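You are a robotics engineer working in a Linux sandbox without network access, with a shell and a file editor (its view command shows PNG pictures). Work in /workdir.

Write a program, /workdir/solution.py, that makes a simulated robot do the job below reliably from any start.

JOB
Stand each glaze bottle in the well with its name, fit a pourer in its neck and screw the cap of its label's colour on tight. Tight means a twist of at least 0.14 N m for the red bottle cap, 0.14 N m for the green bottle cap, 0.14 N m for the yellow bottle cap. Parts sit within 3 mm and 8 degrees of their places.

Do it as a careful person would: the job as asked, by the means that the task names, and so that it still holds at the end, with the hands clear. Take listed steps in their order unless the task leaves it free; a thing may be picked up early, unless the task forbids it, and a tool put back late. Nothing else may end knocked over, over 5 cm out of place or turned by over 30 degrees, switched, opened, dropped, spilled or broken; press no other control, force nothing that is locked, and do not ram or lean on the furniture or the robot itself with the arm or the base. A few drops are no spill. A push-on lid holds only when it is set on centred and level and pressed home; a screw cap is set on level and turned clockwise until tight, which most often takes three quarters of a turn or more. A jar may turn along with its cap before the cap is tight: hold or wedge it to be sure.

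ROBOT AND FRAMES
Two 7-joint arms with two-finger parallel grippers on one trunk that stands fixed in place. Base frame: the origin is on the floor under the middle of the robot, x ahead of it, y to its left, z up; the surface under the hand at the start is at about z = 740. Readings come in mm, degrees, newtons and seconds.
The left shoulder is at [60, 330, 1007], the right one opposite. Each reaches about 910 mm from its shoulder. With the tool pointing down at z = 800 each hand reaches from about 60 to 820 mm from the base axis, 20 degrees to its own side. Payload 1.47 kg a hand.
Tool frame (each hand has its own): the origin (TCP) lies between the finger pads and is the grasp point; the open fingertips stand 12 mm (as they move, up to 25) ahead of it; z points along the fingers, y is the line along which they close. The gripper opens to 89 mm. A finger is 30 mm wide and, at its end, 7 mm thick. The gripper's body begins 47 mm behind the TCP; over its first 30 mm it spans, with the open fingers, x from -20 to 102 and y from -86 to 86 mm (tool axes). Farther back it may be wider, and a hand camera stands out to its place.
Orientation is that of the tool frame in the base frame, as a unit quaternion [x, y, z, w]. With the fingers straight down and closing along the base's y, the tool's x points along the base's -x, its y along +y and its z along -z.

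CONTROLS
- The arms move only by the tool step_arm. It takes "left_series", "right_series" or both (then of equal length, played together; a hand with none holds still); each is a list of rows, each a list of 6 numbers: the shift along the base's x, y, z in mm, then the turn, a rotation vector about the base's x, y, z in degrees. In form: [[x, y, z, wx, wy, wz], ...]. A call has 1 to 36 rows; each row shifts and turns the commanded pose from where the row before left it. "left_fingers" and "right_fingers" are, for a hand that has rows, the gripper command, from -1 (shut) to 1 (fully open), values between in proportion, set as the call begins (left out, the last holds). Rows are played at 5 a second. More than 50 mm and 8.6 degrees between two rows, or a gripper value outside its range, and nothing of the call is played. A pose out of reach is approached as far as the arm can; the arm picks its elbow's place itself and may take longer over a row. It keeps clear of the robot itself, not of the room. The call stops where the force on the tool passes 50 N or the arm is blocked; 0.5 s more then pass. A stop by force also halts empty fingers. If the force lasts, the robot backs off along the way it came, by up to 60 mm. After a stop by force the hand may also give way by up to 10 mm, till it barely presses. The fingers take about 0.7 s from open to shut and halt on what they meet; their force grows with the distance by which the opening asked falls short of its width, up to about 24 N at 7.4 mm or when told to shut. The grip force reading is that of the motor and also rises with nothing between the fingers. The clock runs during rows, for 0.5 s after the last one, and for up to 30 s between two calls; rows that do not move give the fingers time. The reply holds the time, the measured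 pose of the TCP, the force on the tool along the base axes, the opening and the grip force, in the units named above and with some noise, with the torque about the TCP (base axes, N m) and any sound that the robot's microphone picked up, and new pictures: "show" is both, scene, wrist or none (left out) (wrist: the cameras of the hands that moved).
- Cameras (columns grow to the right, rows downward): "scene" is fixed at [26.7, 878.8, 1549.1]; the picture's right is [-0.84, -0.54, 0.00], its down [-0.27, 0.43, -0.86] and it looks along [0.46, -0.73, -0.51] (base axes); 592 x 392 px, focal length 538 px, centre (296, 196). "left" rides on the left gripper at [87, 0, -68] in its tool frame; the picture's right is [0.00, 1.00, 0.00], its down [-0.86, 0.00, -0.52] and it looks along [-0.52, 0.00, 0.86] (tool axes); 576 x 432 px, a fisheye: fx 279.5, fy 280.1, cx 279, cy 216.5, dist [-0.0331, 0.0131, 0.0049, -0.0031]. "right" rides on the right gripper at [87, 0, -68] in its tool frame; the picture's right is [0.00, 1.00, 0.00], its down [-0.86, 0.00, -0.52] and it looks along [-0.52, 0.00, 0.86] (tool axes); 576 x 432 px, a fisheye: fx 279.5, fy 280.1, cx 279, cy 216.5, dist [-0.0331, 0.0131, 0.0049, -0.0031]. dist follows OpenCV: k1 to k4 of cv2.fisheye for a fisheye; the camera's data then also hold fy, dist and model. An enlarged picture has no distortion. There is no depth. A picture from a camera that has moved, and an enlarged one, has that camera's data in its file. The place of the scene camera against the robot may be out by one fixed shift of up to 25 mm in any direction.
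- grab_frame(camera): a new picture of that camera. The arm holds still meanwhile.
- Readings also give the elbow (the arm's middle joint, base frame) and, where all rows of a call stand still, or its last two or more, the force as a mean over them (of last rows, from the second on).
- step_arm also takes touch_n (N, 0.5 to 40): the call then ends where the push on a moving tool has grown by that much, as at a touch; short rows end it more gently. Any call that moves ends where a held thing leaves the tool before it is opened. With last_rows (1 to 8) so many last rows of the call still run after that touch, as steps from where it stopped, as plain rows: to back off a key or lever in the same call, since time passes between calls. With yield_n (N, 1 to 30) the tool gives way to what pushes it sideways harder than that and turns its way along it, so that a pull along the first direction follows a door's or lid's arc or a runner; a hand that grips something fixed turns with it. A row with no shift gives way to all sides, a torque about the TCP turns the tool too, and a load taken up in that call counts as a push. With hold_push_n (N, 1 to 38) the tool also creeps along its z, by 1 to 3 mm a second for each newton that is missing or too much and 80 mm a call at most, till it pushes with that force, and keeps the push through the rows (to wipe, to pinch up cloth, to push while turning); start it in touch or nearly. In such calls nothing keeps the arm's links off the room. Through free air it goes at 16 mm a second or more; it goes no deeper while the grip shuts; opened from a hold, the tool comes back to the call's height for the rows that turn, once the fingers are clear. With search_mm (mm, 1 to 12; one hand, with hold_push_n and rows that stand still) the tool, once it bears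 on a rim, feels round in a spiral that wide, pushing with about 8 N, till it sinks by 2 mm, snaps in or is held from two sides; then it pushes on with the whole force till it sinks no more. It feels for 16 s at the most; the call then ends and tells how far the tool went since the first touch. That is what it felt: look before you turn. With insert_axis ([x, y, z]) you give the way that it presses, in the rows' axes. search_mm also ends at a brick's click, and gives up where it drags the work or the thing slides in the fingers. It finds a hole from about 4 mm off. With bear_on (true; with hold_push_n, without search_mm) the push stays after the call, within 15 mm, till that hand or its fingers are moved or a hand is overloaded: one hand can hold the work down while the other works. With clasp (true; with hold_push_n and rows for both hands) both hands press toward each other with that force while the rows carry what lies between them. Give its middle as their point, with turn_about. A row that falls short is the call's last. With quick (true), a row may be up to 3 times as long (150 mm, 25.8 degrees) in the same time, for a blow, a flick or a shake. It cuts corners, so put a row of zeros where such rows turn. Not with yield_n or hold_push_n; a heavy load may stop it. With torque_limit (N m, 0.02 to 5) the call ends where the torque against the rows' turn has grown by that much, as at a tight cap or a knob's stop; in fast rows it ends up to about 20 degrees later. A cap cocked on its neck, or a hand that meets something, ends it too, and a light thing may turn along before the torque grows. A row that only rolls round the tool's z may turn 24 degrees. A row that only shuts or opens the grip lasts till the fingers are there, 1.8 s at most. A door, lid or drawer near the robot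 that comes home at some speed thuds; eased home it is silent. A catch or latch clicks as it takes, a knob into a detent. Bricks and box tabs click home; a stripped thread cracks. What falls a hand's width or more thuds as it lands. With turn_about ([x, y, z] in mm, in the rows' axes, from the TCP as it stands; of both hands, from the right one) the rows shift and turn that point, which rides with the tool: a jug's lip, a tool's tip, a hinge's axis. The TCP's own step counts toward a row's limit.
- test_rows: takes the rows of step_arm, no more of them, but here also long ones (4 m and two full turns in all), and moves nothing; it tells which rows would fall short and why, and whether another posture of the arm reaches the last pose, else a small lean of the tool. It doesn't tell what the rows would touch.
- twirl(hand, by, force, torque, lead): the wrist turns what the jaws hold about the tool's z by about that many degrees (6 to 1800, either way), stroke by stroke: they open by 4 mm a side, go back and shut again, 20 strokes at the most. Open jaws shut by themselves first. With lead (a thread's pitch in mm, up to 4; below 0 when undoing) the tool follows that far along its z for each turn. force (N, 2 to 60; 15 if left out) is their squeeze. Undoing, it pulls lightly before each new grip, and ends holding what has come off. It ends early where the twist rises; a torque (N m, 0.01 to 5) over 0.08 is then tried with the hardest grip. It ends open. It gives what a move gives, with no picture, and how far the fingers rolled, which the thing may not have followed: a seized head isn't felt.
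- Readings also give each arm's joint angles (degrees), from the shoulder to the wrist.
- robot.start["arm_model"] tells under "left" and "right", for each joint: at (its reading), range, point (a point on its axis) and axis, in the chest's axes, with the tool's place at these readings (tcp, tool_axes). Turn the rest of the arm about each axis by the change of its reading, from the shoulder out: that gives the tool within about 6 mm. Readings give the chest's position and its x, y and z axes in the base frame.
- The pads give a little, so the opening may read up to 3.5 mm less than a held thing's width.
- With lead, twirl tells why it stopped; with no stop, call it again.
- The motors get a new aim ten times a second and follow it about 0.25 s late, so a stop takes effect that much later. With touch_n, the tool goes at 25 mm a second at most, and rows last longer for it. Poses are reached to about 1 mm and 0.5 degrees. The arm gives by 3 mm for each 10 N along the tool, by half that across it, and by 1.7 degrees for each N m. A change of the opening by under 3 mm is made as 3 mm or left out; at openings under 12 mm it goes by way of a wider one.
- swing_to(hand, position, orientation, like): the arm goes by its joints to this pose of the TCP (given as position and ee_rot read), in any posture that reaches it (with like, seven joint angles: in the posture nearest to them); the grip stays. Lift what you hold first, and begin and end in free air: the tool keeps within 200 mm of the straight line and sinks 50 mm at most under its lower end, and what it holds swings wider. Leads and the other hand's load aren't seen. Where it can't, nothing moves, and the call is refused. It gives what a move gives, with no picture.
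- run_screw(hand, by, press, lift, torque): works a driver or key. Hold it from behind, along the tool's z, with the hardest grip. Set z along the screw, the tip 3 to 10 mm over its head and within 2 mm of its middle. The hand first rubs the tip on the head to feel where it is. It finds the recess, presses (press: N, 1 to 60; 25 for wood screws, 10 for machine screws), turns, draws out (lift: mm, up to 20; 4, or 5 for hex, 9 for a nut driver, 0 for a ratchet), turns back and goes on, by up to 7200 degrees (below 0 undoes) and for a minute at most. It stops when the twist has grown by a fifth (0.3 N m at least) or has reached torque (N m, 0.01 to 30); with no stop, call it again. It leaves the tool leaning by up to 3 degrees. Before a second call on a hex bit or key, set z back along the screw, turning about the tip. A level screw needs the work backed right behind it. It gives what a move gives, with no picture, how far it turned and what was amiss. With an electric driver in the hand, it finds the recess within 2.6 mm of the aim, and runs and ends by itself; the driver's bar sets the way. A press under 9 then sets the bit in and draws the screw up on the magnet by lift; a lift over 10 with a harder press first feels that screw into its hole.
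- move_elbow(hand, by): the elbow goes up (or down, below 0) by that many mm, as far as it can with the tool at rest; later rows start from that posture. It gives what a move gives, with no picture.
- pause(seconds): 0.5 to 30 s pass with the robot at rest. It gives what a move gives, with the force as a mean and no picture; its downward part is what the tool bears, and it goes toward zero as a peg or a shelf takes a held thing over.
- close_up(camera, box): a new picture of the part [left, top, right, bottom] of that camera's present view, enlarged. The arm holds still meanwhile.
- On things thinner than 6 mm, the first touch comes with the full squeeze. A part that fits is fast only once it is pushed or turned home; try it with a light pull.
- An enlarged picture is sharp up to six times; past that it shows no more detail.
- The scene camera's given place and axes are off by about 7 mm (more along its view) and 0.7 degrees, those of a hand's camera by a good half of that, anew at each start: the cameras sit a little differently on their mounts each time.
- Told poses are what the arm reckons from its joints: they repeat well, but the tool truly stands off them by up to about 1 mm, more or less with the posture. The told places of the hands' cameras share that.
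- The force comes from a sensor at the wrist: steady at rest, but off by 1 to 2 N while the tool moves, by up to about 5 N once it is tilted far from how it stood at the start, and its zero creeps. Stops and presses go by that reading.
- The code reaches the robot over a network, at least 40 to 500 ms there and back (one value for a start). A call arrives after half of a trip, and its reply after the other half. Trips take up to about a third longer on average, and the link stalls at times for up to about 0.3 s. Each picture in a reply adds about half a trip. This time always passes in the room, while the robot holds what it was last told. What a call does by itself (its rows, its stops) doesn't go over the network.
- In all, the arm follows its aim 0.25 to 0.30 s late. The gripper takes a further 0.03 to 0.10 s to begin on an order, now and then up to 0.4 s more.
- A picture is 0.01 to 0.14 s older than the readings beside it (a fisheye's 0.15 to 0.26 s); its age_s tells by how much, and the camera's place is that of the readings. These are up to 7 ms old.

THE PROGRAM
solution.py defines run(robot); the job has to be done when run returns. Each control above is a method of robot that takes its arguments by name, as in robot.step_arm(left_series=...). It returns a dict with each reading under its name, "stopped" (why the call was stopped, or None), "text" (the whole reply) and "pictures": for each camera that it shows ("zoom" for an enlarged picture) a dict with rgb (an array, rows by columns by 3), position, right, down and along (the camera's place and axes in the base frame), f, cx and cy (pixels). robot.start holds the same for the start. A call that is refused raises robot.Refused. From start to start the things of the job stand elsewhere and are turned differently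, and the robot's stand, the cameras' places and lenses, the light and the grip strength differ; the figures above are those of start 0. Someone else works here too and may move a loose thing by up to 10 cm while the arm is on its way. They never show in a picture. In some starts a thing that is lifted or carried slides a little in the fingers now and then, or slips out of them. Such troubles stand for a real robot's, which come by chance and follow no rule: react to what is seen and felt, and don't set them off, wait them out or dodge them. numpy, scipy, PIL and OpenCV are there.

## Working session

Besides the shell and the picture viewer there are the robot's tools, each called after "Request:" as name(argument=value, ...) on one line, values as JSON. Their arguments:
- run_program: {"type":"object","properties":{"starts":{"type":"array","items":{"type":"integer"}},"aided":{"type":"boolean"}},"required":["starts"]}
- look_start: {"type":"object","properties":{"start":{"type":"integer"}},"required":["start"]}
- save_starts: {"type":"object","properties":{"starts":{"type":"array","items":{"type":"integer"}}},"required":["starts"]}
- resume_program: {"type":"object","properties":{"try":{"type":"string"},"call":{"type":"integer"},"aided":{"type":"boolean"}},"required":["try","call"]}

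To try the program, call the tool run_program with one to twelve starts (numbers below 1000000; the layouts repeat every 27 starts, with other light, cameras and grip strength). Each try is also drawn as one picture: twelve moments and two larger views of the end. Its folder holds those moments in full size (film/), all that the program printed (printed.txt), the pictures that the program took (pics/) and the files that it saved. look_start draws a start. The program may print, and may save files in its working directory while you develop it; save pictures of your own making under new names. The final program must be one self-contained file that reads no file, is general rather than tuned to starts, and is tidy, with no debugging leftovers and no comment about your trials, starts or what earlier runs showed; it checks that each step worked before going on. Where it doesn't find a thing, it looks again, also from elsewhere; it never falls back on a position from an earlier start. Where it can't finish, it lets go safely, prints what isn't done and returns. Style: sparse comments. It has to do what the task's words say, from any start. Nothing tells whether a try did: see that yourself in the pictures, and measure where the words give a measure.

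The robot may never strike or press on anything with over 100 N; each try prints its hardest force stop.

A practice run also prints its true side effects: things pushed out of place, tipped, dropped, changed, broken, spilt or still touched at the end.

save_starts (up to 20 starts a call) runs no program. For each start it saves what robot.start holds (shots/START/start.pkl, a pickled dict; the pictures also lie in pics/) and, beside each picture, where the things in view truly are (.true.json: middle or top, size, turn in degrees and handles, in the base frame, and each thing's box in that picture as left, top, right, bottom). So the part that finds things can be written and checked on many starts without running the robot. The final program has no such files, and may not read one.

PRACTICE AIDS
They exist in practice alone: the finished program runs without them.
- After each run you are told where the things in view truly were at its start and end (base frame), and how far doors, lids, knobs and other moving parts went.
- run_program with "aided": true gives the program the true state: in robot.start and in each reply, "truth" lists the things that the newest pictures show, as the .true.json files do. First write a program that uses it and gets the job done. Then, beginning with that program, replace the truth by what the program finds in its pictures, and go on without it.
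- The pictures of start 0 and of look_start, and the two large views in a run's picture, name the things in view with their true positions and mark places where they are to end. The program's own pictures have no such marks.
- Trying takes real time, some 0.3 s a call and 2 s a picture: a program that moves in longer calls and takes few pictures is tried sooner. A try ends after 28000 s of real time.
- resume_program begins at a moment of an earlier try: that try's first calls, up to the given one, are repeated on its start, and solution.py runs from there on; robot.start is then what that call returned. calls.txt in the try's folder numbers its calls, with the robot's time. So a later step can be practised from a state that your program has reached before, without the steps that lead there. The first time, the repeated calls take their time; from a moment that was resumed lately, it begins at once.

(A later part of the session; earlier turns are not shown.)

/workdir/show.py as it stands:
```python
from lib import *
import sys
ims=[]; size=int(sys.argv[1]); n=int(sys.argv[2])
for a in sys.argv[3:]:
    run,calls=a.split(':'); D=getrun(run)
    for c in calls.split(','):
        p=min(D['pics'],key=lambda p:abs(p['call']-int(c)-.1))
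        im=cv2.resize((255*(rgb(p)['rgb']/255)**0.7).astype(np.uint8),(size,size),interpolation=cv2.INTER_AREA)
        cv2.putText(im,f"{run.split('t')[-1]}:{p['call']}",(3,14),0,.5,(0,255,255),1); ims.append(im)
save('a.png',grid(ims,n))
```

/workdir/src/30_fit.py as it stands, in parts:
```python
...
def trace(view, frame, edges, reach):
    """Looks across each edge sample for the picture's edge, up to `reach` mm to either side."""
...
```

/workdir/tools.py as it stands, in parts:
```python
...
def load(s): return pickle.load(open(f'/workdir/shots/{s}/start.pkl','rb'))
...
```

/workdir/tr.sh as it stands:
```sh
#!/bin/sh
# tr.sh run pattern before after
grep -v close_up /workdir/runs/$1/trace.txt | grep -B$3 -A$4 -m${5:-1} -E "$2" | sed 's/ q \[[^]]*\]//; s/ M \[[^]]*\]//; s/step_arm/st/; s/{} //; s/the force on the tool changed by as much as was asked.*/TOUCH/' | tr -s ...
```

Request:
run_program(starts=[1,4,5,7,8,9,10,11,20,22], aided=true)

```text
start 1: the program ran to its end; ended at 775 s after 433 calls; force stops 0; side effects: none; picture: runs/019_start1/film.png
truly, at the start (base frame, mm): cherry glaze bottle middle [400.0, 39.0, 804.0], turned -38.0 degrees; white pourer middle [469.0, -361.0, 752.0], turned 20.0 degrees; apple glaze bottle middle [664.0, 18.0, 804.0], turned 105.0 degrees; white pourer middle [698.0, -164.0, 752.0], turned -43.0 degrees; chilli glaze bottle middle [561.0, 83.0, 804.0], turned 103.0 degrees; white pourer middle [618.0, -351.0, 752.0], turned -141.0 degrees; red bottle cap middle [685.0, -385.0, 757.0], turned 109.0 degrees; green bottle cap middle [543.0, -492.0, 757.0], turned -155.0 degrees; yellow bottle cap middle [612.0, -407.0, 757.0], turned -27.0 degrees; ripe cherry middle [533.0, 288.0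, 754.0], turned -115.0 degrees; ripe cherry middle [587.0, 289.0, 754.0], turned 44.0 degrees; brass thumb nut middle [673.0, 252.0, 759.0], turned -90.0 degrees; ripe cherry middle [533.0, 340.0, 754.0], turned 178.0 degrees; coil spring middle [725.0, 252.0, 777.0], turned -90.0 degrees; shallow cherry dish middle [560.0, 340.0, 746.0], turned -90.0 degrees; ripe cherry middle [587.0, 339.0, 754.0], turned -23.0 degrees
truly, at the end (base frame, mm): cherry glaze bottle middle [525.0, -85.0, 816.0], turned -90.0 degrees; white pourer middle [525.0, -245.0, 883.0], turned 37.0 degrees; apple glaze bottle middle [525.0, -165.0, 816.0], turned 1.0 degrees; chilli glaze bottle middle [525.0, -245.0, 816.0], turned 91.0 degrees; white pourer middle [525.0, -85.0, 883.0], turned -140.0 degrees; red bottle cap middle [525.0, -85.0, 883.0], turned 140.0 degrees; green bottle cap middle [525.0, -165.0, 883.0], turned -94.0 degrees; yellow bottle cap middle [525.0, -245.0, 883.0], turned 19.0 degrees; ripe cherry middle [533.0, 288.0, 754.0], turned -115.0 degrees; ripe cherry middle [533.0, 340.0, 754.0], turned 178.0 degrees; ripe cherry middle [534.0, 393.0, 754.0], turned 111.0 degrees; shallow cherry dish middle [560.0, 340.0, 746.0], turned -90.0 degrees; ripe cherry middle [587.0, 289.0, 754.0], turned 44.0 degrees; ripe cherry middle [587.0, 339.0, 754.0], turned -23.0 degrees; ripe cherry middle [586.0, 390.0, 754.0], turned -90.0 degrees; brass thumb nut middle [673.0, 304.0, 759.0], turned -90.0 degrees
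chilli: the yellow cap is not tight
apple: the green cap is not tight
cherry: the red cap is not tight

start 4: the program ran to its end; ended at 955 s after 550 calls; force stops 0; side effects: none; picture: runs/019_start4/film.png
truly, at the start (base frame, mm): cherry glaze bottle middle [740.0, 162.0, 804.0], turned 137.0 degrees; white pourer middle [782.0, -242.0, 752.0], turned 13.0 degrees; apple glaze bottle middle [719.0, 33.0, 804.0], turned -128.0 degrees; white pourer middle [421.0, -155.0, 752.0], turned 74.0 degrees; chilli glaze bottle middle [711.0, -77.0, 804.0], turned -114.0 degrees; white pourer middle [638.0, -179.0, 752.0], turned -118.0 degrees; red bottle cap middle [719.0, -182.0, 757.0], turned 57.0 degrees; green bottle cap middle [844.0, -394.0, 757.0], turned 34.0 degrees; yellow bottle cap middle [492.0, -304.0, 757.0], turned 56.0 degrees; ripe cherry middle [583.0, 388.0, 754.0], turned -115.0 degrees; ripe cherry middle [637.0, 390.0, 754.0], turned 44.0 degrees; ripe cherry middle [583.0, 441.0, 754.0], turned 178.0 degrees; brass thumb nut middle [723.0, 352.0, 759.0], turned -90.0 degrees; shallow cherry dish middle [610.0, 440.0, 746.0], turned -90.0 degrees; ripe cherry middle [637.0, 439.0, 754.0], turned -23.0 degrees
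truly, at the end (base frame, mm): cherry glaze bottle middle [575.0, 15.0, 816.0], turned 90.0 degrees; white pourer middle [575.0, 16.0, 883.0], turned 46.0 degrees; apple glaze bottle middle [575.0, -65.0, 816.0], turned -180.0 degrees; white pourer middle [574.0, -65.0, 883.0], turned 74.0 degrees; chilli glaze bottle middle [575.0, -144.0, 816.0], turned -179.0 degrees; red bottle cap middle [575.0, 15.0, 883.0], turned 102.0 degrees; green bottle cap middle [575.0, -65.0, 883.0], turned 123.0 degrees; yellow bottle cap middle [575.0, -144.0, 883.0], turned 103.0 degrees; ripe cherry middle [583.0, 388.0, 754.0], turned -115.0 degrees; ripe cherry middle [583.0, 441.0, 754.0], turned 178.0 degrees; ripe cherry middle [637.0, 390.0, 754.0], turned 44.0 degrees; ripe cherry middle [584.0, 493.0, 754.0], turned 111.0 degrees; shallow cherry dish middle [610.0, 440.0, 746.0], turned -90.0 degrees; ripe cherry middle [637.0, 439.0, 754.0], turned -23.0 degrees
chilli: the yellow cap is not tight
apple: the green cap does not go in
cherry: the red cap is not tight
apple: the green pourer is not where it was
apple: the green pourer is not where it was
apple: the green cap is not tight

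start 5: the program ran to its end; ended at 939 s after 495 calls; force stops 0; side effects: none; picture: runs/019_start5/film.png
truly, at the start (base frame, mm): cherry glaze bottle middle [608.0, 86.0, 804.0], turned 70.0 degrees; white pourer middle [422.0, -220.0, 752.0], turned -78.0 degrees; apple glaze bottle middle [495.0, -13.0, 804.0], turned -36.0 degrees; white pourer middle [688.0, -87.0, 752.0], turned -136.0 degrees; chilli glaze bottle middle [600.0, 215.0, 804.0], turned 150.0 degrees; white pourer middle [612.0, -370.0, 752.0], turned -30.0 degrees; red bottle cap middle [452.0, -360.0, 757.0], turned 78.0 degrees; green bottle cap middle [388.0, -146.0, 757.0], turned 146.0 degrees; yellow bottle cap middle [475.0, -150.0, 757.0], turned -1.0 degrees
truly, at the end (base frame, mm): cherry glaze bottle middle [575.0, -35.0, 816.0], turned 1.0 degrees; white pourer middle [575.0, -194.0, 883.0], turned -80.0 degrees; apple glaze bottle middle [575.0, -115.0, 816.0], turned -88.0 degrees; white pourer middle [575.0, -115.0, 883.0], turned -119.0 degrees; chilli glaze bottle middle [575.0, -195.0, 816.0], turned 88.0 degrees; white pourer middle [576.0, -35.0, 883.0], turned -28.0 degrees; red bottle cap middle [575.0, -35.0, 883.0], turned 111.0 degrees; green bottle cap middle [575.0, -115.0, 883.0], turned 149.0 degrees; yellow bottle cap middle [575.0, -195.0, 883.0], turned 80.0 degrees; ripe cherry middle [583.0, 338.0, 754.0], turned -115.0 degrees; ripe cherry middle [583.0, 391.0, 754.0], turned 178.0 degrees; ripe cherry middle [584.0, 443.0, 754.0], turned 111.0 degrees; shallow cherry dish middle [610.0, 390.0, 746.0], turned -90.0 degrees; ripe cherry middle [637.0, 340.0, 754.0], turned 44.0 degrees; ripe cherry middle [637.0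, 389.0, 754.0], turned -23.0 degrees; ripe cherry middle [635.0, 440.0, 754.0], turned -90.0 degrees
chilli: stopped in row 2 (right hand): the force on the tool changed by as much as was asked; the commanded pose now lies on the row's line, as far along as the tool got
apple: the green cap is not tight
cherry: the red cap is not tight
chilli: stopped in row 2 (right hand): the force on the tool changed by as much as was asked; the commanded pose now lies on the row's line, as far along as the tool got
chilli: stopped in row 2 (right hand): the force on the tool changed by as much as was asked; the commanded pose now lies on the row's line, as far along as the tool got
chilli: stopped in row 2 (right hand): the force on the tool changed by as much as was asked; the commanded pose now lies on the row's line, as far along as the tool got
chilli: the yellow cap is not tight
Not done for the chilli bottle: screw its cap on.

start 7: the program ran to its end; ended at 767 s after 418 calls; force stops 0; side effects: none; picture: runs/019_start7/film.png
truly, at the start (base frame, mm): cherry glaze bottle middle [575.0, 153.0, 804.0], turned 5.0 degrees; white pourer middle [719.0, -156.0, 752.0], turned 107.0 degrees; apple glaze bottle middle [690.0, 78.0, 804.0], turned 141.0 degrees; white pourer middle [455.0, -169.0, 752.0], turned -142.0 degrees; chilli glaze bottle middle [786.0, 31.0, 804.0], turned 164.0 degrees; white pourer middle [784.0, -247.0, 752.0], turned -152.0 degrees; red bottle cap middle [661.0, -277.0, 757.0], turned -179.0 degrees; green bottle cap middle [572.0, -342.0, 757.0], turned -108.0 degrees; yellow bottle cap middle [703.0, -82.0, 757.0], turned -40.0 degrees; ripe cherry middle [583.0, 388.0, 754.0], turned -115.0 degrees; ripe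 cherry middle [637.0, 390.0, 754.0], turned 44.0 degrees; ripe cherry middle [583.0, 441.0, 754.0], turned 178.0 degrees; shallow cherry dish middle [610.0, 440.0, 746.0], turned -90.0 degrees; ripe cherry middle [637.0, 439.0, 754.0], turned -23.0 degrees; brass thumb nut middle [723.0, 352.0, 759.0], turned -90.0 degrees
truly, at the end (base frame, mm): cherry glaze bottle middle [575.0, 15.0, 816.0], turned -89.0 degrees; white pourer middle [575.0, -65.0, 883.0], turned 121.0 degrees; apple glaze bottle middle [575.0, -65.0, 816.0], turned 89.0 degrees; white pourer middle [576.0, -145.0, 883.0], turned -139.0 degrees; chilli glaze bottle middle [575.0, -145.0, 816.0], turned -178.0 degrees; white pourer middle [575.0, 15.0, 883.0], turned -116.0 degrees; red bottle cap middle [575.0, 15.0, 883.0], turned -27.0 degrees; green bottle cap middle [575.0, -65.0, 883.0], turned -109.0 degrees; yellow bottle cap middle [575.0, -145.0, 883.0], turned -37.0 degrees; ripe cherry middle [583.0, 388.0, 754.0], turned -115.0 degrees; ripe cherry middle [583.0, 441.0, 754.0], turned 178.0 degrees; ripe cherry middle [637.0, 390.0, 754.0], turned 44.0 degrees; ripe cherry middle [584.0, 493.0, 754.0], turned 111.0 degrees; shallow cherry dish middle [610.0, 440.0, 746.0], turned -90.0 degrees; ripe cherry middle [637.0, 439.0, 754.0], turned -23.0 degrees
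chilli: the yellow cap is not tight
cherry: the red cap is not tight

start 8: the program ran to its end; ended at 777 s after 443 calls; force stops 0; side effects: none; picture: runs/019_start8/film.png
truly, at the start (base frame, mm): cherry glaze bottle middle [652.0, 33.0, 804.0], turned -153.0 degrees; white pourer middle [881.0, -469.0, 752.0], turned 84.0 degrees; apple glaze bottle middle [772.0, 26.0, 804.0], turned -22.0 degrees; white pourer middle [545.0, -407.0, 752.0], turned 156.0 degrees; chilli glaze bottle middle [452.0, -169.0, 804.0], turned 75.0 degrees; white pourer middle [676.0, -174.0, 752.0], turned -142.0 degrees; red bottle cap middle [719.0, -241.0, 757.0], turned 7.0 degrees; green bottle cap middle [669.0, -119.0, 757.0], turned 174.0 degrees; yellow bottle cap middle [646.0, -472.0, 757.0], turned 134.0 degrees; ripe cherry middle [583.0, 288.0, 754.0], turned -115.0 degrees; ripe cherry middle [637.0, 290.0, 754.0], turned 44.0 degrees; ripe cherry middle [583.0, 341.0, 754.0], turned 178.0 degrees; brass thumb nut middle [723.0, 252.0, 759.0], turned -90.0 degrees; shallow cherry dish middle [610.0, 340.0, 746.0], turned -90.0 degrees; ripe cherry middle [637.0, 339.0, 754.0], turned -23.0 degrees; ripe cherry middle [584.0, 393.0, 754.0], turned 111.0 degrees
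truly, at the end (base frame, mm): cherry glaze bottle middle [575.0, -85.0, 816.0], turned -89.0 degrees; white pourer middle [576.0, -86.0, 883.0], turned 147.0 degrees; apple glaze bottle middle [575.0, -165.0, 816.0], turned -89.0 degrees; white pourer middle [575.0, -165.0, 883.0], turned -173.0 degrees; chilli glaze bottle middle [575.0, -245.0, 816.0], turned 92.0 degrees; white pourer middle [575.0, -245.0, 883.0], turned -169.0 degrees; red bottle cap middle [575.0, -85.0, 883.0], turned -6.0 degrees; green bottle cap middle [575.0, -165.0, 883.0], turned -64.0 degrees; yellow bottle cap middle [575.0, -245.0, 883.0], turned 75.0 degrees; ripe cherry middle [583.0, 288.0, 754.0], turned -115.0 degrees; ripe cherry middle [583.0, 341.0, 754.0], turned 178.0 degrees; ripe cherry middle [584.0, 393.0, 754.0], turned 111.0 degrees; shallow cherry dish middle [610.0, 340.0, 746.0], turned -90.0 degrees; ripe cherry middle [637.0, 290.0, 754.0], turned 44.0 degrees; ripe cherry middle [637.0, 339.0, 754.0], turned -23.0 degrees; ripe cherry middle [636.0, 390.0, 754.0], turned -90.0 degrees
chilli: the yellow cap is not tight
apple: the green cap is not tight
cherry: the red cap is not tight

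start 9: the program ran to its end; ended at 1222 s after 612 calls; force stops 0; side effects: none; picture: runs/019_start9/film.png
truly, at the start (base frame, mm): cherry glaze bottle middle [501.0, 160.0, 804.0], turned -178.0 degrees; white pourer middle [688.0, -451.0, 752.0], turned 78.0 degrees; apple glaze bottle middle [694.0, -24.0, 804.0], turned -117.0 degrees; white pourer middle [750.0, -155.0, 752.0], turned -71.0 degrees; chilli glaze bottle middle [667.0, 192.0, 804.0], turned -95.0 degrees; white pourer middle [543.0, -376.0, 752.0], turned -61.0 degrees; red bottle cap middle [516.0, -255.0, 757.0], turned 154.0 degrees; green bottle cap middle [681.0, -173.0, 757.0], turned 17.0 degrees; yellow bottle cap middle [701.0, -357.0, 757.0], turned -178.0 degrees; bottling leaflet middle [921.0, -150.0, 873.0], turned -91.0 degrees
truly, at the end (base frame, mm): cherry glaze bottle middle [575.0, -35.0, 816.0], turned 92.0 degrees; white pourer middle [575.0, -35.0, 883.0], turned 83.0 degrees; apple glaze bottle middle [575.0, -115.0, 816.0], turned -178.0 degrees; chilli glaze bottle middle [575.0, -194.0, 816.0], turned -178.0 degrees; white pourer middle [576.0, -114.0, 883.0], turned -60.0 degrees; red bottle cap middle [575.0, -35.0, 883.0], turned -44.0 degrees; green bottle cap middle [575.0, -115.0, 883.0], turned 20.0 degrees; yellow bottle cap middle [575.0, -194.0, 883.0], turned -61.0 degrees; ripe cherry middle [583.0, 338.0, 754.0], turned -115.0 degrees; ripe cherry middle [583.0, 391.0, 754.0], turned 178.0 degrees; ripe cherry middle [584.0, 443.0, 754.0], turned 111.0 degrees; shallow cherry dish middle [610.0, 390.0, 746.0], turned -90.0 degrees; ripe cherry middle [637.0, 340.0, 754.0], turned 44.0 degrees; ripe cherry middle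 [637.0, 389.0, 754.0], turned -23.0 degrees; ripe cherry middle [635.0, 440.0, 754.0], turned -90.0 degrees
cherry: the white pourer does not go in
chilli: the yellow cap is not tight
apple: the green cap is not tight
cherry: the red cap does not sit right
chilli: the yellow cap is not tight
cherry: the red cap does not sit right
chilli: the yellow cap is not tight
cherry: the red cap is not tight
cherry: the red cap is not tight
cherry: the red cap is not tight
Not done for the cherry bottle: screw its cap on.

start 10: the program ran to its end; ended at 646 s after 407 calls; force stops 0; side effects: none; picture: runs/019_start10/film.png
truly, at the start (base frame, mm): cherry glaze bottle middle [582.0, 192.0, 804.0], turned -154.0 degrees; white pourer middle [473.0, -125.0, 752.0], turned 71.0 degrees; apple glaze bottle middle [478.0, 166.0, 804.0], turned -23.0 degrees; white pourer middle [673.0, -20.0, 752.0], turned 27.0 degrees; chilli glaze bottle middle [718.0, 41.0, 804.0], turned -101.0 degrees; white pourer middle [699.0, -240.0, 752.0], turned -139.0 degrees; red bottle cap middle [725.0, -297.0, 757.0], turned -147.0 degrees; green bottle cap middle [743.0, -427.0, 757.0], turned -38.0 degrees; yellow bottle cap middle [810.0, -391.0, 757.0], turned 98.0 degrees; ripe cherry middle [583.0, 388.0, 754.0], turned -115.0 degrees; ripe cherry middle [637.0, 390.0, 754.0], turned 44.0 degrees; ripe cherry middle [583.0, 441.0, 754.0], turned 178.0 degrees
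truly, at the end (base frame, mm): cherry glaze bottle middle [575.0, 16.0, 816.0], turned 91.0 degrees; white pourer middle [473.0, -125.0, 752.0], turned 71.0 degrees; apple glaze bottle middle [575.0, -64.0, 816.0], turned -89.0 degrees; white pourer middle [575.0, -64.0, 883.0], turned 28.0 degrees; chilli glaze bottle middle [575.0, -145.0, 816.0], turned -90.0 degrees; white pourer middle [575.0, 16.0, 883.0], turned -122.0 degrees; red bottle cap middle [575.0, 16.0, 883.0], turned -10.0 degrees; green bottle cap middle [575.0, -64.0, 883.0], turned 9.0 degrees; yellow bottle cap middle [810.0, -391.0, 757.0], turned 98.0 degrees; ripe cherry middle [583.0, 388.0, 754.0], turned -115.0 degrees; ripe cherry middle [583.0, 441.0, 754.0], turned 178.0 degrees; ripe cherry middle [637.0, 390.0, 754.0], turned 44.0 degrees; ripe cherry middle [584.0, 493.0, 754.0], turned 111.0 degrees; shallow cherry dish middle [610.0, 440.0, 746.0], turned -90.0 degrees; ripe cherry middle [637.0, 439.0, 754.0], turned -23.0 degrees
chilli: stopped in row 2 (right hand): the force on the tool changed by as much as was asked; the commanded pose now lies on the row's line, as far along as the tool got
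chilli: stopped in row 2 (right hand): the force on the tool changed by as much as was asked; the commanded pose now lies on the row's line, as far along as the tool got
chilli: stopped in row 2 (right hand): the force on the tool changed by as much as was asked; the commanded pose now lies on the row's line, as far along as the tool got
chilli: stopped in row 2 (right hand): the force on the tool changed by as much as was asked; the commanded pose now lies on the row's line, as far along as the tool got
chilli: stopped in row 2 (right hand): the force on the tool changed by as much as was asked; the commanded pose now lies on the row's line, as far along as the tool got
apple: the green cap is not tight
cherry: the red cap is not tight
Not done for the chilli bottle: fit its pourer, screw its cap on.

start 11: the program ran to its end; ended at 741 s after 448 calls; force stops 0; side effects: none; picture: runs/019_start11/film.png
truly, at the start (base frame, mm): cherry glaze bottle middle [693.0, -259.0, 804.0], turned 102.0 degrees; white pourer middle [615.0, -187.0, 752.0], turned 142.0 degrees; apple glaze bottle middle [549.0, 53.0, 804.0], turned -101.0 degrees; white pourer middle [730.0, -583.0, 752.0], turned 159.0 degrees; chilli glaze bottle middle [612.0, -65.0, 804.0], turned 4.0 degrees; white pourer middle [664.0, -405.0, 752.0], turned -179.0 degrees; red bottle cap middle [409.0, -314.0, 757.0], turned 34.0 degrees; green bottle cap middle [563.0, -466.0, 757.0], turned -143.0 degrees; yellow bottle cap middle [498.0, -474.0, 757.0], turned 44.0 degrees; ripe cherry middle [533.0, 238.0, 754.0], turned -115.0 degrees; brass thumb nut middle [673.0, 202.0, 759.0], turned -90.0 degrees; ripe cherry middle [587.0, 239.0, 754.0], turned 44.0 degrees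; coil spring middle [725.0, 202.0, 777.0], turned -90.0 degrees; brass thumb nut middle [673.0, 254.0, 759.0], turned -90.0 degrees; ripe cherry middle [533.0, 290.0, 754.0], turned 178.0 degrees; peg board middle [700.0, 228.0, 753.0], turned -90.0 degrees
truly, at the end (base frame, mm): cherry glaze bottle middle [525.0, -135.0, 816.0], turned -178.0 degrees; white pourer middle [524.0, -295.0, 883.0], turned 125.0 degrees; apple glaze bottle middle [525.0, -216.0, 816.0], turned -90.0 degrees; white pourer middle [525.0, -135.0, 883.0], turned -154.0 degrees; chilli glaze bottle middle [525.0, -295.0, 816.0], turned 0.0 degrees; white pourer middle [524.0, -216.0, 883.0], turned -164.0 degrees; red bottle cap middle [525.0, -135.0, 883.0], turned 8.0 degrees; green bottle cap middle [525.0, -216.0, 883.0], turned -99.0 degrees; yellow bottle cap middle [525.0, -295.0, 883.0], turned 45.0 degrees; ripe cherry middle [533.0, 290.0, 754.0], turned 178.0 degrees; ripe cherry middle [534.0, 343.0, 754.0], turned 111.0 degrees; ripe cherry middle [533.0, 238.0, 754.0], turned -115.0 degrees; shallow cherry dish middle [560.0, 290.0, 746.0], turned -90.0 degrees; ripe cherry middle [587.0, 289.0, 754.0], turned -23.0 degrees; ripe cherry middle [586.0, 340.0, 754.0], turned -90.0 degrees; ripe cherry middle [587.0, 239.0, 754.0], turned 44.0 degrees
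cherry: the white pourer is not where it was
chilli: the yellow cap is not tight
apple: the green cap is not tight
cherry: the red cap is not tight

start 20: the program ran to its end; ended at 896 s after 547 calls; force stops 0; side effects: none; picture: runs/019_start20/film.png
truly, at the start (base frame, mm): cherry glaze bottle middle [674.0, 123.0, 804.0], turned -164.0 degrees; white pourer middle [916.0, -290.0, 752.0], turned 16.0 degrees; apple glaze bottle middle [627.0, 244.0, 804.0], turned 166.0 degrees; white pourer middle [671.0, -246.0, 752.0], turned 3.0 degrees; chilli glaze bottle middle [758.0, 55.0, 804.0], turned 72.0 degrees; white pourer middle [559.0, -444.0, 752.0], turned -27.0 degrees; red bottle cap middle [683.0, -54.0, 757.0], turned 68.0 degrees; green bottle cap middle [420.0, -210.0, 757.0], turned -87.0 degrees; yellow bottle cap middle [587.0, -278.0, 757.0], turned -117.0 degrees
truly, at the end (base frame, mm): cherry glaze bottle middle [575.0, 15.0, 816.0], turned -179.0 degrees; apple glaze bottle middle [575.0, -65.0, 816.0], turned 90.0 degrees; white pourer middle [575.0, -144.0, 883.0], turned 6.0 degrees; chilli glaze bottle middle [575.0, -145.0, 816.0], turned 92.0 degrees; white pourer middle [575.0, -65.0, 883.0], turned -101.0 degrees; red bottle cap middle [575.0, 15.0, 883.0], turned 99.0 degrees; green bottle cap middle [575.0, -65.0, 883.0], turned -148.0 degrees; yellow bottle cap middle [575.0, -145.0, 883.0], turned -88.0 degrees; ripe cherry middle [583.0, 388.0, 754.0], turned -115.0 degrees; ripe cherry middle [583.0, 441.0, 754.0], turned 178.0 degrees; ripe cherry middle [637.0, 390.0, 754.0], turned 44.0 degrees; ripe cherry middle [584.0, 493.0, 754.0], turned 111.0 degrees; shallow cherry dish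 middle [610.0, 440.0, 746.0], turned -90.0 degrees; ripe cherry middle [637.0, 439.0, 754.0], turned -23.0 degrees
chilli: the yellow bottle left the fingers
apple: the green bottle is not where it was
cherry: the red bottle is not where it was
chilli: the yellow cap is not tight
apple: the green cap is not tight
cherry: the red cap is not tight

start 22: the program ran to its end; ended at 867 s after 486 calls; force stops 0; side effects: none; picture: runs/019_start22/film.png
truly, at the start (base frame, mm): cherry glaze bottle middle [563.0, -74.0, 804.0], turned -71.0 degrees; white pourer middle [586.0, -277.0, 752.0], turned 1.0 degrees; apple glaze bottle middle [727.0, -354.0, 804.0], turned -179.0 degrees; white pourer middle [806.0, -155.0, 752.0], turned 62.0 degrees; chilli glaze bottle middle [720.0, 147.0, 804.0], turned -16.0 degrees; white pourer middle [769.0, -296.0, 752.0], turned 54.0 degrees; red bottle cap middle [570.0, -368.0, 757.0], turned -118.0 degrees; green bottle cap middle [850.0, -375.0, 757.0], turned -35.0 degrees; yellow bottle cap middle [639.0, -467.0, 757.0], turned -10.0 degrees
truly, at the end (base frame, mm): cherry glaze bottle middle [675.0, -84.0, 816.0], turned -88.0 degrees; white pourer middle [675.0, -245.0, 883.0], turned 6.0 degrees; apple glaze bottle middle [675.0, -165.0, 816.0], turned -90.0 degrees; white pourer middle [675.0, -164.0, 883.0], turned 62.0 degrees; chilli glaze bottle middle [675.0, -244.0, 816.0], turned -89.0 degrees; white pourer middle [675.0, -84.0, 883.0], turned 68.0 degrees; red bottle cap middle [675.0, -84.0, 883.0], turned -86.0 degrees; green bottle cap middle [675.0, -165.0, 883.0], turned -153.0 degrees; yellow bottle cap middle [675.0, -244.0, 883.0], turned -6.0 degrees
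apple: the green bottle left the fingers
chilli: the yellow cap is not where it was
apple: the green cap is not tight
cherry: the red cap is not tight
chilli: the yellow cap is not tight
```

```bash
cd /workdir && grep -h -A3 -E "# twirl" runs/019_start{1,7}/trace.txt | grep '#' | cut -c1-150 | head -12; grep -h -E "# (twirl|inspect .* cap)" runs/019_start{1,9}/trace.txt | tr -s ' ' | sed 's/the twist at the wrist rose to the torque asked for/OK/' | cut -c1-170; echo; ./tr.sh 019_start20 "SETBACK" 7 0 3; ./tr.sh 019_start22 "SETBACK" 7 0 1
```

```text
   # twirl None 1060.0 8.200000000000045
   # twirl None 1070.0 8.800000000000068
   # twirl None 1060.0 8.899999999999977
   # twirl the twist at the wrist rose to the torque asked for 10.0 0.20000000000004547
   # twirl the twist at the wrist rose to the torque asked for 1.0 0.0
   # twirl the twist at the wrist rose to the torque asked for 10.0 0.0
   # twirl None 1060.0 8.0
   # twirl the twist at the wrist rose to the torque asked for 1050.0 7.2000000000000455
   # twirl None 1070.0 8.300000000000068
   # twirl the twist at the wrist rose to the torque asked for 10.0 0.20000000000004547
   # twirl the twist at the wrist rose to the torque asked for 10.0 0.0
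 # inspect yellow cap 0.99 [ 0.6 0.29 1.24 0.37 -0.18 -0. ] [ 524.2 -246.17 893.24]
 # twirl None 1060.0 8.200000000000045
 # inspect yellow cap 1.0 [-0.72 0.14 1.2 0.26 0.15 -0. ] [ 524.03 -246.21 884.2 ]
 # inspect green cap 1.0 [ 1.2 0.57 0.93 -0.93 -0.19 -0. ] [ 523.66 -165.55 892.93]
 # twirl None 1070.0 8.800000000000068
 # inspect green cap 1.0 [ 0.47 0.02 1.45 0.22 -0.02 -0. ] [ 524.99 -164.68 884.45]
 # inspect red cap 0.99 [ 0.64 0.29 1.26 -0.15 0.33 -0. ] [525.7 -85.78 893.26]
 # twirl None 1060.0 8.899999999999977
 # inspect red cap 1.0 [-0.84 -0.56 0.81 -0.52 0.42 -0. ] [524.75 -86.21 883.81]
 # twirl OK 10.0 0.20000000000004547
 # inspect yellow cap 0.97 [-0.19 -0.09 0.95 0.17 -0.61 -0. ] [ 524.64 -245.99 883.95]
 # twirl OK 1.0 0.0
 # inspect green cap 1.0 [ 0.14 0.55 1.26 -0.34 -0.18 -0. ] [ 525.47 -164.72 884.26]
 # twirl OK 10.0 0.0
 # inspect red cap 1.0 [ 0.12 -0.4 1.31 0.08 -0.03 -0. ] [525.26 -85.17 884.31]
 # inspect yellow cap 1.0 [-0.16 0.45 1.85 0.96 -0.22 -0. ] [ 574.47 -194.08 893.84]
 # twirl None 1060.0 7.899999999999977
 # inspect yellow cap 0.88 [-0.18 -0.33 2.02 -0.14 0.2 -0. ] [ 574.99 -194.36 885.02]
 # inspect green cap 0.97 [ 0.44 -0.05 2.08 0.29 -0.75 -0. ] [ 576.39 -115.24 894.08]
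 # twirl None 1060.0 5.7999999999999545
 # inspect green cap 1.0 [-2.09 1.67 1.49 -0.37 -0.61 -0. ] [ 574.64 -114.93 884.49]
 # inspect red cap 1.0 [ 1.03 1. 2.36 -0.26 0.2 -0. ] [575.53 -33.65 894.36]
 # twirl OK 32.0 0.0
 # inspect yellow cap 0.99 [ 0.27 -0.03 2.52 0.19 -0.06 -0. ] [ 575.51 -194.46 885.52]
 # twirl OK 11.0 0.09999999999990905
 # inspect green cap 0.99 [-0.25 -0.05 1.09 -0.14 -0.11 -0. ] [ 575.38 -115.31 884.09]
 # inspect red cap 0.99 [ 1.26 0.04 2.32 0.32 -0.45 -0. ] [575.68 -35.13 894.32]
 # twirl OK 2.0 -0.09999999999990905
 # inspect yellow cap 0.96 [-0.01 0.09 2.13 0.15 -0.35 -0. ] [ 575.76 -194.7 885.13]
 # inspect red cap 0.99 [-0.03 0.29 2.18 0.38 -0.53 -0. ] [574.64 -35.02 894.18]
 # twirl None 1080.0 8.200000000000045
 # inspect red cap 0.97 [-0.2 0.66 2.1 0.24 -0.53 -0. ] [574.42 -34.47 885.1 ]
 # twirl OK 2.0 0.0
 # inspect yellow cap 0.96 [-0.22 0.41 1.9 0.38 -0.98 -0. ] [ 575.27 -194.27 884.89]
 # twirl OK 2.0 0.0
 # inspect red cap 0.98 [ 0.46 -0.24 2.18 0.16 -0.87 -0. ] [575.59 -34.64 885.18]
 # twirl OK 2.0 -0.10000000000002274
 # inspect red cap 0.99 [ 0.06 0.11 2.07 0.28 -0.78 -0. ] [575.7 -34.52 885.07]

72 pause l 86.5 [748.7, 58.2, 878.9] F [0.2, 0.4, 0.5] w 68.0 
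 # locate yellow bottle 0.93 [758.61 54.95 740. ] [ 0.34 -0.09 0.23]
74 st l {'touch_n': 6} 89.2 [756.7, 55.2, 832.9] F [0.4, 0.2, 0.1] w 68.0 
75 pause l 90.2 [756.8, 55.6, 832.7] F [0.2, 0.3, 0.4] w 68.0 
 # locate yellow bottle 0.61 [758.29 55.19 740. ] [-0.31 0.24 -0.13]
77 st l {'left_fingers': -1.0} 91.8 [756.9, 55.6, 832.7] F [0.1, 0.2, 0.3] w 46.0 
78 st l 93.5 [735.3, 64.0, 917.3] F [0.1, 0.0, 0.2] w 0.0 stopped in row 5 (left hand): the held thing left the tool; the commanded pose is now the measured one
 # SETBACK the yellow bottle left the fingers
--
83 st l {'touch_n': 6} 101.3 [627.6, 244.1, 879.6] F [0.3, -0.1, 0.5] w 68.0 
84 pause l 102.4 [627.4, 243.8, 879.7] F [0.2, -0.1, 0.1] w 68.0 
 # locate green bottle 0.9 [627.26 244.21 740. ] [ 0.38 0.09 -0.05]
86 st l {'touch_n': 6} 105.0 [627.5, 243.9, 833.4] F [0.3, 0.1, 0.4] w 68.0 
87 pause l 106.1 [627.3, 244.0, 833.6] F [0.3, 0.0, 0.4] w 68.0 
 # locate green bottle 0.48 [627.02 244.03 740. ] [-0.24 -0.18 0.54]
89 st l 107.9 [627.0, 244.1, 917.6] F [0.3, -0.1, -0.1] w 68.0 
 # SETBACK the green bottle is not where it was
--
294 st r 383.8 [906.4, -289.8, 960.8] F [-2.6, 1.0, -0.1] w 12.5 
295 pause r 384.9 [906.4, -289.7, 960.9] F [-2.7, 0.9, 0.1] w 12.5 
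 # slide white pourer 0.9 -0.4
297 st r 390.4 [566.5, 11.3, 961.0] F [-2.0, 1.2, 0.0] w 12.5 
298 pause r 391.5 [566.7, 11.2, 961.1] F [-2.0, 1.3, 0.0] w 12.5 
 # slide white pourer 0.83 -0.7
 # locate red bottle 0.39 [574.36 19.13 752. ] [-0.39 3.27 -6.28]
 # SETBACK the red bottle is not where it was
107 pause r 160.8 [726.2, -355.2, 833.0] F [0.0, 0.1, 0.1] w 67.5 
 # locate green bottle 0.72 [ 726.04 -354.72 740. ] [-0.04 -0.31 0.04]
109 st r {'touch_n': 8} 162.1 [726.2, -355.2, 833.0] F [0.0, 0.0, 0.0] w 67.5 
110 st r {'touch_n': 8} 162.9 [725.8, -354.2, 833.0] F [0.2, 0.2, 0.2] w 67.5 
111 st r {'touch_n': 8} 163.9 [725.8, -354.3, 833.0] F [0.2, 0.2, 0.1] w 67.5 
112 st r {'right_fingers': -1.0} 165.4 [725.9, -354.7, 833.9] F [0.1, -0.2, 0.2] w 45.9 
113 st r 167.1 [717.1, -353.8, 915.4] F [-0.2, 0.2, 0.3] w 0.0 stopped in row 5 (right hand): the held thing left the tool; the commanded pose is now the measured one
 # SETBACK the green bottle left the fingers
```

```bash
cd /workdir && ./tr.sh 019_start5 "SETBACK" 8 0 1; echo; ./tr.sh 019_start10 "SETBACK" 10 0 1; grep -m2 "stopped in row 2" runs/019_start10/trace.txt | cut -c1-200; echo; ./tr.sh 019_start4 "SETBACK the green cap does" 27 0 1 | grep -v pause; echo;  ./tr.sh 019_start9 "SETBACK" 32 0 1 | grep -v pause
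```

```text
260 pause r 385.8 [475.7, -150.3, 831.6] F [0.7, 0.0, 0.2] w 55.1 
 # locate yellow cap 1.0 [ 475.22 -149.91 740. ] [-0.18 0.62 -0. ]
262 st r {'touch_n': 6} 388.1 [474.8, -150.6, 806.8] F [0.3, 0.0, 0.1] w 55.1 
263 pause r 389.3 [475.2, -150.5, 806.9] F [0.0, -0.3, 0.3] w 55.1 
 # locate yellow cap 0.99 [ 475.69 -150.1 740. ] [ 0.46 -0.19 -0. ]
265 st r {'touch_n': 6} 391.8 [475.0, -149.6, 783.7] F [-0.1, -0.6, 0.6] w 55.1 stopped in row 2 (right hand): TOUCH
266 pause r 393.0 [475.3, -149.5, 783.9] F [-0.3, -0.5, -0.1] w 55.1 
267 st r 394.4 [475.8, -150.6, 832.5] F [0.2, -0.3, 0.1] w 55.1 
 # SETBACK stopped in row 2 (right hand): TOUCH

 # STEP fit its pourer yellow
 # grasp white pourer [ 473.14 -125.67] right 1 0 tilt 0 open 34
151 swing_to l 193.5 [358.7, 303.9, 1080.1] F [0.1, 0.1, 0.5] w 59.6 
152 swing_to r 195.2 [473.3, -125.6, 828.5] F [-0.7, 0.1, -0.2] w 88.8 
153 st r {'right_fingers': -0.2359550561797753} 196.6 [473.4, -125.5, 829.1] F [0.0, -0.1, -0.2] w 33.6 
154 pause r 197.7 [473.4, -125.5, 829.1] F [0.0, -0.1, -0.1] w 33.6 
 # locate white pourer 0.78 [ 472.19 -125.03 740. ] [-0.95 0.64 -0. ]
156 st r {'touch_n': 6} 199.5 [473.3, -124.9, 813.3] F [-0.4, -0.3, 0.3] w 33.6 stopped in row 2 (right hand): TOUCH
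157 pause r 200.5 [472.8, -125.4, 813.7] F [0.1, -0.2, 0.4] w 33.6 
158 st r 201.3 [471.4, -125.0, 829.1] F [-0.5, -0.2, -0.3] w 33.6 
 # SETBACK stopped in row 2 (right hand): TOUCH
156 step_arm r {'touch_n': 6} 199.5 [473.3, -124.9, 813.3] F [-0.4, -0.3, 0.3] M [0.01, -0.09, 0.0] w 33.6 q [27, 12, -1, 130, 0, 37, 27] stopped in row 2 (right hand): the force on the tool changed b
   # SETBACK stopped in row 2 (right hand): the force on the tool changed by as much as was asked; the commanded pose now lies on the row's line, as far along as the tool got

 # locate green cap 1.0 [ 844.24 -393.78 740. ] [ 0.06 -0.04 -0. ]
297 st r {'touch_n': 6} 458.3 [839.3, -388.2, 774.3] F [0.4, 0.5, -0.5] w 55.6 
 # locate green cap 1.0 [ 844.38 -393.89 740. ] [ 0.14 -0.11 -0. ]
300 st r {'touch_n': 8} 460.7 [839.5, -389.2, 774.5] F [0.5, 0.3, -0.6] w 55.6 
301 st r {'right_fingers': -1.0} 462.1 [839.5, -389.2, 774.4] F [0.6, 0.2, -0.5] w 32.8 
302 st r 465.0 [839.1, -389.4, 955.6] F [0.3, -0.1, -1.6] w 32.8 
 # slide green cap 0.83 -0.2
305 st r 471.4 [570.6, -70.1, 957.4] F [0.4, 0.2, -0.4] w 32.8 
 # slide green cap 0.73 0.1
 # locate green pourer 0.88 [579.65 -65.67 871.13] [ 3.69 -0.49 0. ]
309 st r {'touch_n': 8} 475.4 [573.1, -69.0, 921.7] F [0.1, 0.3, -0.2] w 32.8 
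310 st r {'touch_n': 8} 476.3 [574.2, -68.6, 923.3] F [0.1, 0.5, -0.5] w 32.8 
311 st r {'touch_n': 8} 477.2 [574.5, -69.8, 921.9] F [0.2, 0.2, -0.4] w 32.8 
312 st r {'touch_n': 8} 478.1 [574.3, -68.7, 922.8] F [0.2, 0.4, -0.3] w 32.8 
313 st r {'touch_n': 10} 480.1 [574.8, -67.5, 917.2] F [-0.2, 0.2, 0.1] w 32.8 stopped in row 7 (right hand): TOUCH
 # lower green cap [1.01 1.48 8.29]
 # slide green cap 0.85 -0.1
316 st r {'hold_push_n': 12, 'search_mm': 3, 'insert_axis': [0, 0, -1]} 498.9 [573.5, -66.9, 916.6] F [0.3, 2.0, 6.9] w 32.8 
 # slide green cap 0.83 0.6
 # searched green cap [-0.08 1.82 7.71]
319 st r 501.6 [572.7, -71.0, 967.2] F [0.3, 0.2, -0.5] w 32.8 
 # SETBACK the green cap does not go in

228 st r {'right_fingers': -0.2359550561797753} 386.1 [697.0, -439.6, 829.6] F [-0.1, -0.1, 0.0] w 34.6 
 # locate white pourer 0.8 [ 687.56 -453.93 740. ] [-2.14 -1.75 -0. ]
231 st r {'touch_n': 6} 390.0 [690.9, -448.4, 808.8] F [-0.2, -0.6, 0.0] w 34.6 
 # locate white pourer 0.75 [ 687.51 -454.09 740. ] [-0.05 -0.16 -0. ]
234 st r {'touch_n': 6} 394.0 [686.6, -456.2, 782.7] F [0.0, -0.6, 0.2] w 34.6 
 # locate white pourer 0.75 [ 687.22 -454.34 740. ] [-0.29 -0.25 -0. ]
237 st r {'touch_n': 8} 397.1 [686.2, -457.5, 782.5] F [-0.4, -0.3, 0.0] w 34.6 
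238 st r {'touch_n': 8} 398.2 [685.4, -456.6, 782.7] F [-0.5, -0.4, 0.1] w 34.6 
239 st r {'touch_n': 8} 399.4 [685.7, -456.6, 781.6] F [-0.3, -0.3, 0.1] w 34.6 
240 st r {'touch_n': 8} 400.5 [686.7, -456.0, 782.8] F [-0.2, -0.3, 0.0] w 34.6 
241 st r {'right_fingers': -1.0} 402.2 [687.2, -456.2, 784.4] F [0.1, -0.1, 2.6] w 12.5 
242 st r 405.2 [685.8, -456.2, 962.7] F [-0.3, 0.0, 0.0] w 12.5 
 # slide white pourer 0.55 -0.2
245 st r 412.7 [576.0, -35.6, 964.7] F [-0.4, -0.3, -0.1] w 12.5 
 # slide white pourer 0.58 -0.2
 # locate red bottle 0.77 [574.16 -35.67 752. ] [-1.91 -1.33 1.31]
249 st r {'touch_n': 8} 417.9 [573.4, -37.7, 929.6] F [-0.4, -0.2, 0.0] w 12.5 
250 st r {'touch_n': 8} 419.0 [572.7, -36.6, 929.4] F [-0.8, -0.4, 0.2] w 12.5 
251 st r {'touch_n': 10} 421.2 [573.2, -36.8, 924.0] F [-0.9, -0.8, 1.0] w 12.5 stopped in row 6 (right hand): TOUCH
 # lower white pourer [0.23 0.17 8.61]
 # slide white pourer 0.6 -0.2
254 st r {'hold_push_n': 12, 'search_mm': 3, 'insert_axis': [0, 0, -1]} 440.9 [573.8, -37.8, 923.5] F [-1.7, -0.7, 7.1] w 12.5 
 # slide white pourer 0.63 -1.0
 # searched white pourer [ 0.82 -1.13 8.11]
257 st r 444.8 [571.3, -37.4, 973.4] F [-0.4, -0.2, -0.3] w 12.5 
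 # SETBACK the white pourer does not go in
```

```bash
cd /workdir && cat > stats.py <<'EOF'
import sys,re,glob,pickle,numpy as np,collections
np.set_printoptions(precision=1,suppress=True,linewidth=200)
def nums(s): return np.array(re.findall(r'-?\d+\.?\d*(?:e-?\d+)?',s),float)
for d in sorted(glob.glob(f'/workdir/runs/{sys.argv[1]}*')):
    D=pickle.load(open(d+'/log.pkl','rb')); T={list(r['pictures'].values())[0]['call']:(c,r['truth']) for n,c,r in D['log']}
    R=collections.defaultdict(list); c=0
    for l in open(d+'/trace.txt'):
        if 'close_up' in l: c=int(l.split()[0])
        m=re.match(r'\s+# (inspect|locate) \w+ (\w+) (.*)',l)
        if not m or not T[c][1]: continue
        v=nums(m[3]); p=v[7:10] if m[1]=='inspect' else v[1:4]+(0,0,{'bottle':64,'cap':17.5,'pourer':12}[m[2]])
        ts=[np.array(t['centre']) for t in T[c][1] if t['name'].endswith(m[2])]
        if not ts or v[0]<.45: continue
        e=min((p-t for t in ts),key=np.linalg.norm)
        if m[1]=='inspect': R[m[2][0]+T[c][0][0]].append(e)
    print(d.split('/')[-1],' '.join(f'{k}{np.median(a,0)}' for k,a in sorted(R.items())))
EOF
python3 stats.py 019; python3 show.py 380 3 019_start4:307,308 019_start20:300,88 019_start9:236,244
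```

```text
019_start1 bl[-0.1  0.6  0.2] br[-0.9 -1.1  0.2] cl[0.3 0.3 1.3] cr[-0.3 -1.1  1.1] pr[-0.5 -1.2  0.3]
019_start10 bl[ 0.2 -0.2  0.1] cl[ 0.2 -0.4  0.9] cr[-0.2 -0.1  0.8] pr[-0.2 -0.2  0.1]
019_start11 br[-0.   0.4 -0.2] cl[-0.2  0.1  0.1] cr[0.4 0.1 1. ] pr[-0.5  0.4 -0. ]
019_start20 bl[-0.4 -0.2 -0.7] cl[ 0.  -0.1  0.3] cr[ 0.6 -0.3  1.1] pr[-0.1 -0.2  0.3]
019_start22 br[-0.1 -0.1  0.1] cr[0.2 0.  1.1] pr[ 0.2 -0.   0.4]
019_start4 bl[-0.3 -0.4  0.1] br[-0.3 -0.6 -0.3] cl[ 0.1 -0.4  1.1] cr[-0.1  0.1  1. ] pr[-0.1 -0.2  0.1]
019_start5 bl[0.1 0.  0.2] br[-0.4 -0.8 -0.8] cl[-0.1  0.5  0.7] cr[ 0.1 -0.4  0. ] pr[-0.8 -0.4 -0.8]
019_start7 bl[ 0.2  0.5 -0.7] cl[-0.2  0.4  0.6] cr[ 0.3 -0.4  0.7] pr[ 0.6 -0.9  0.5]
019_start8 bl[-0.1  0.5  0.1] br[ 0.6 -0.9 -0.1] cr[ 1.  -1.   1.1] pr[ 0.5 -1.4  0.5]
019_start9 bl[-0.2  0.8 -0.1] cl[ 0.  -0.1  1.3] cr[0.5 0.5 2.1] pl[ 0.2 -0.1  0.3] pr[ 0.2 -0.4  1.1]
```

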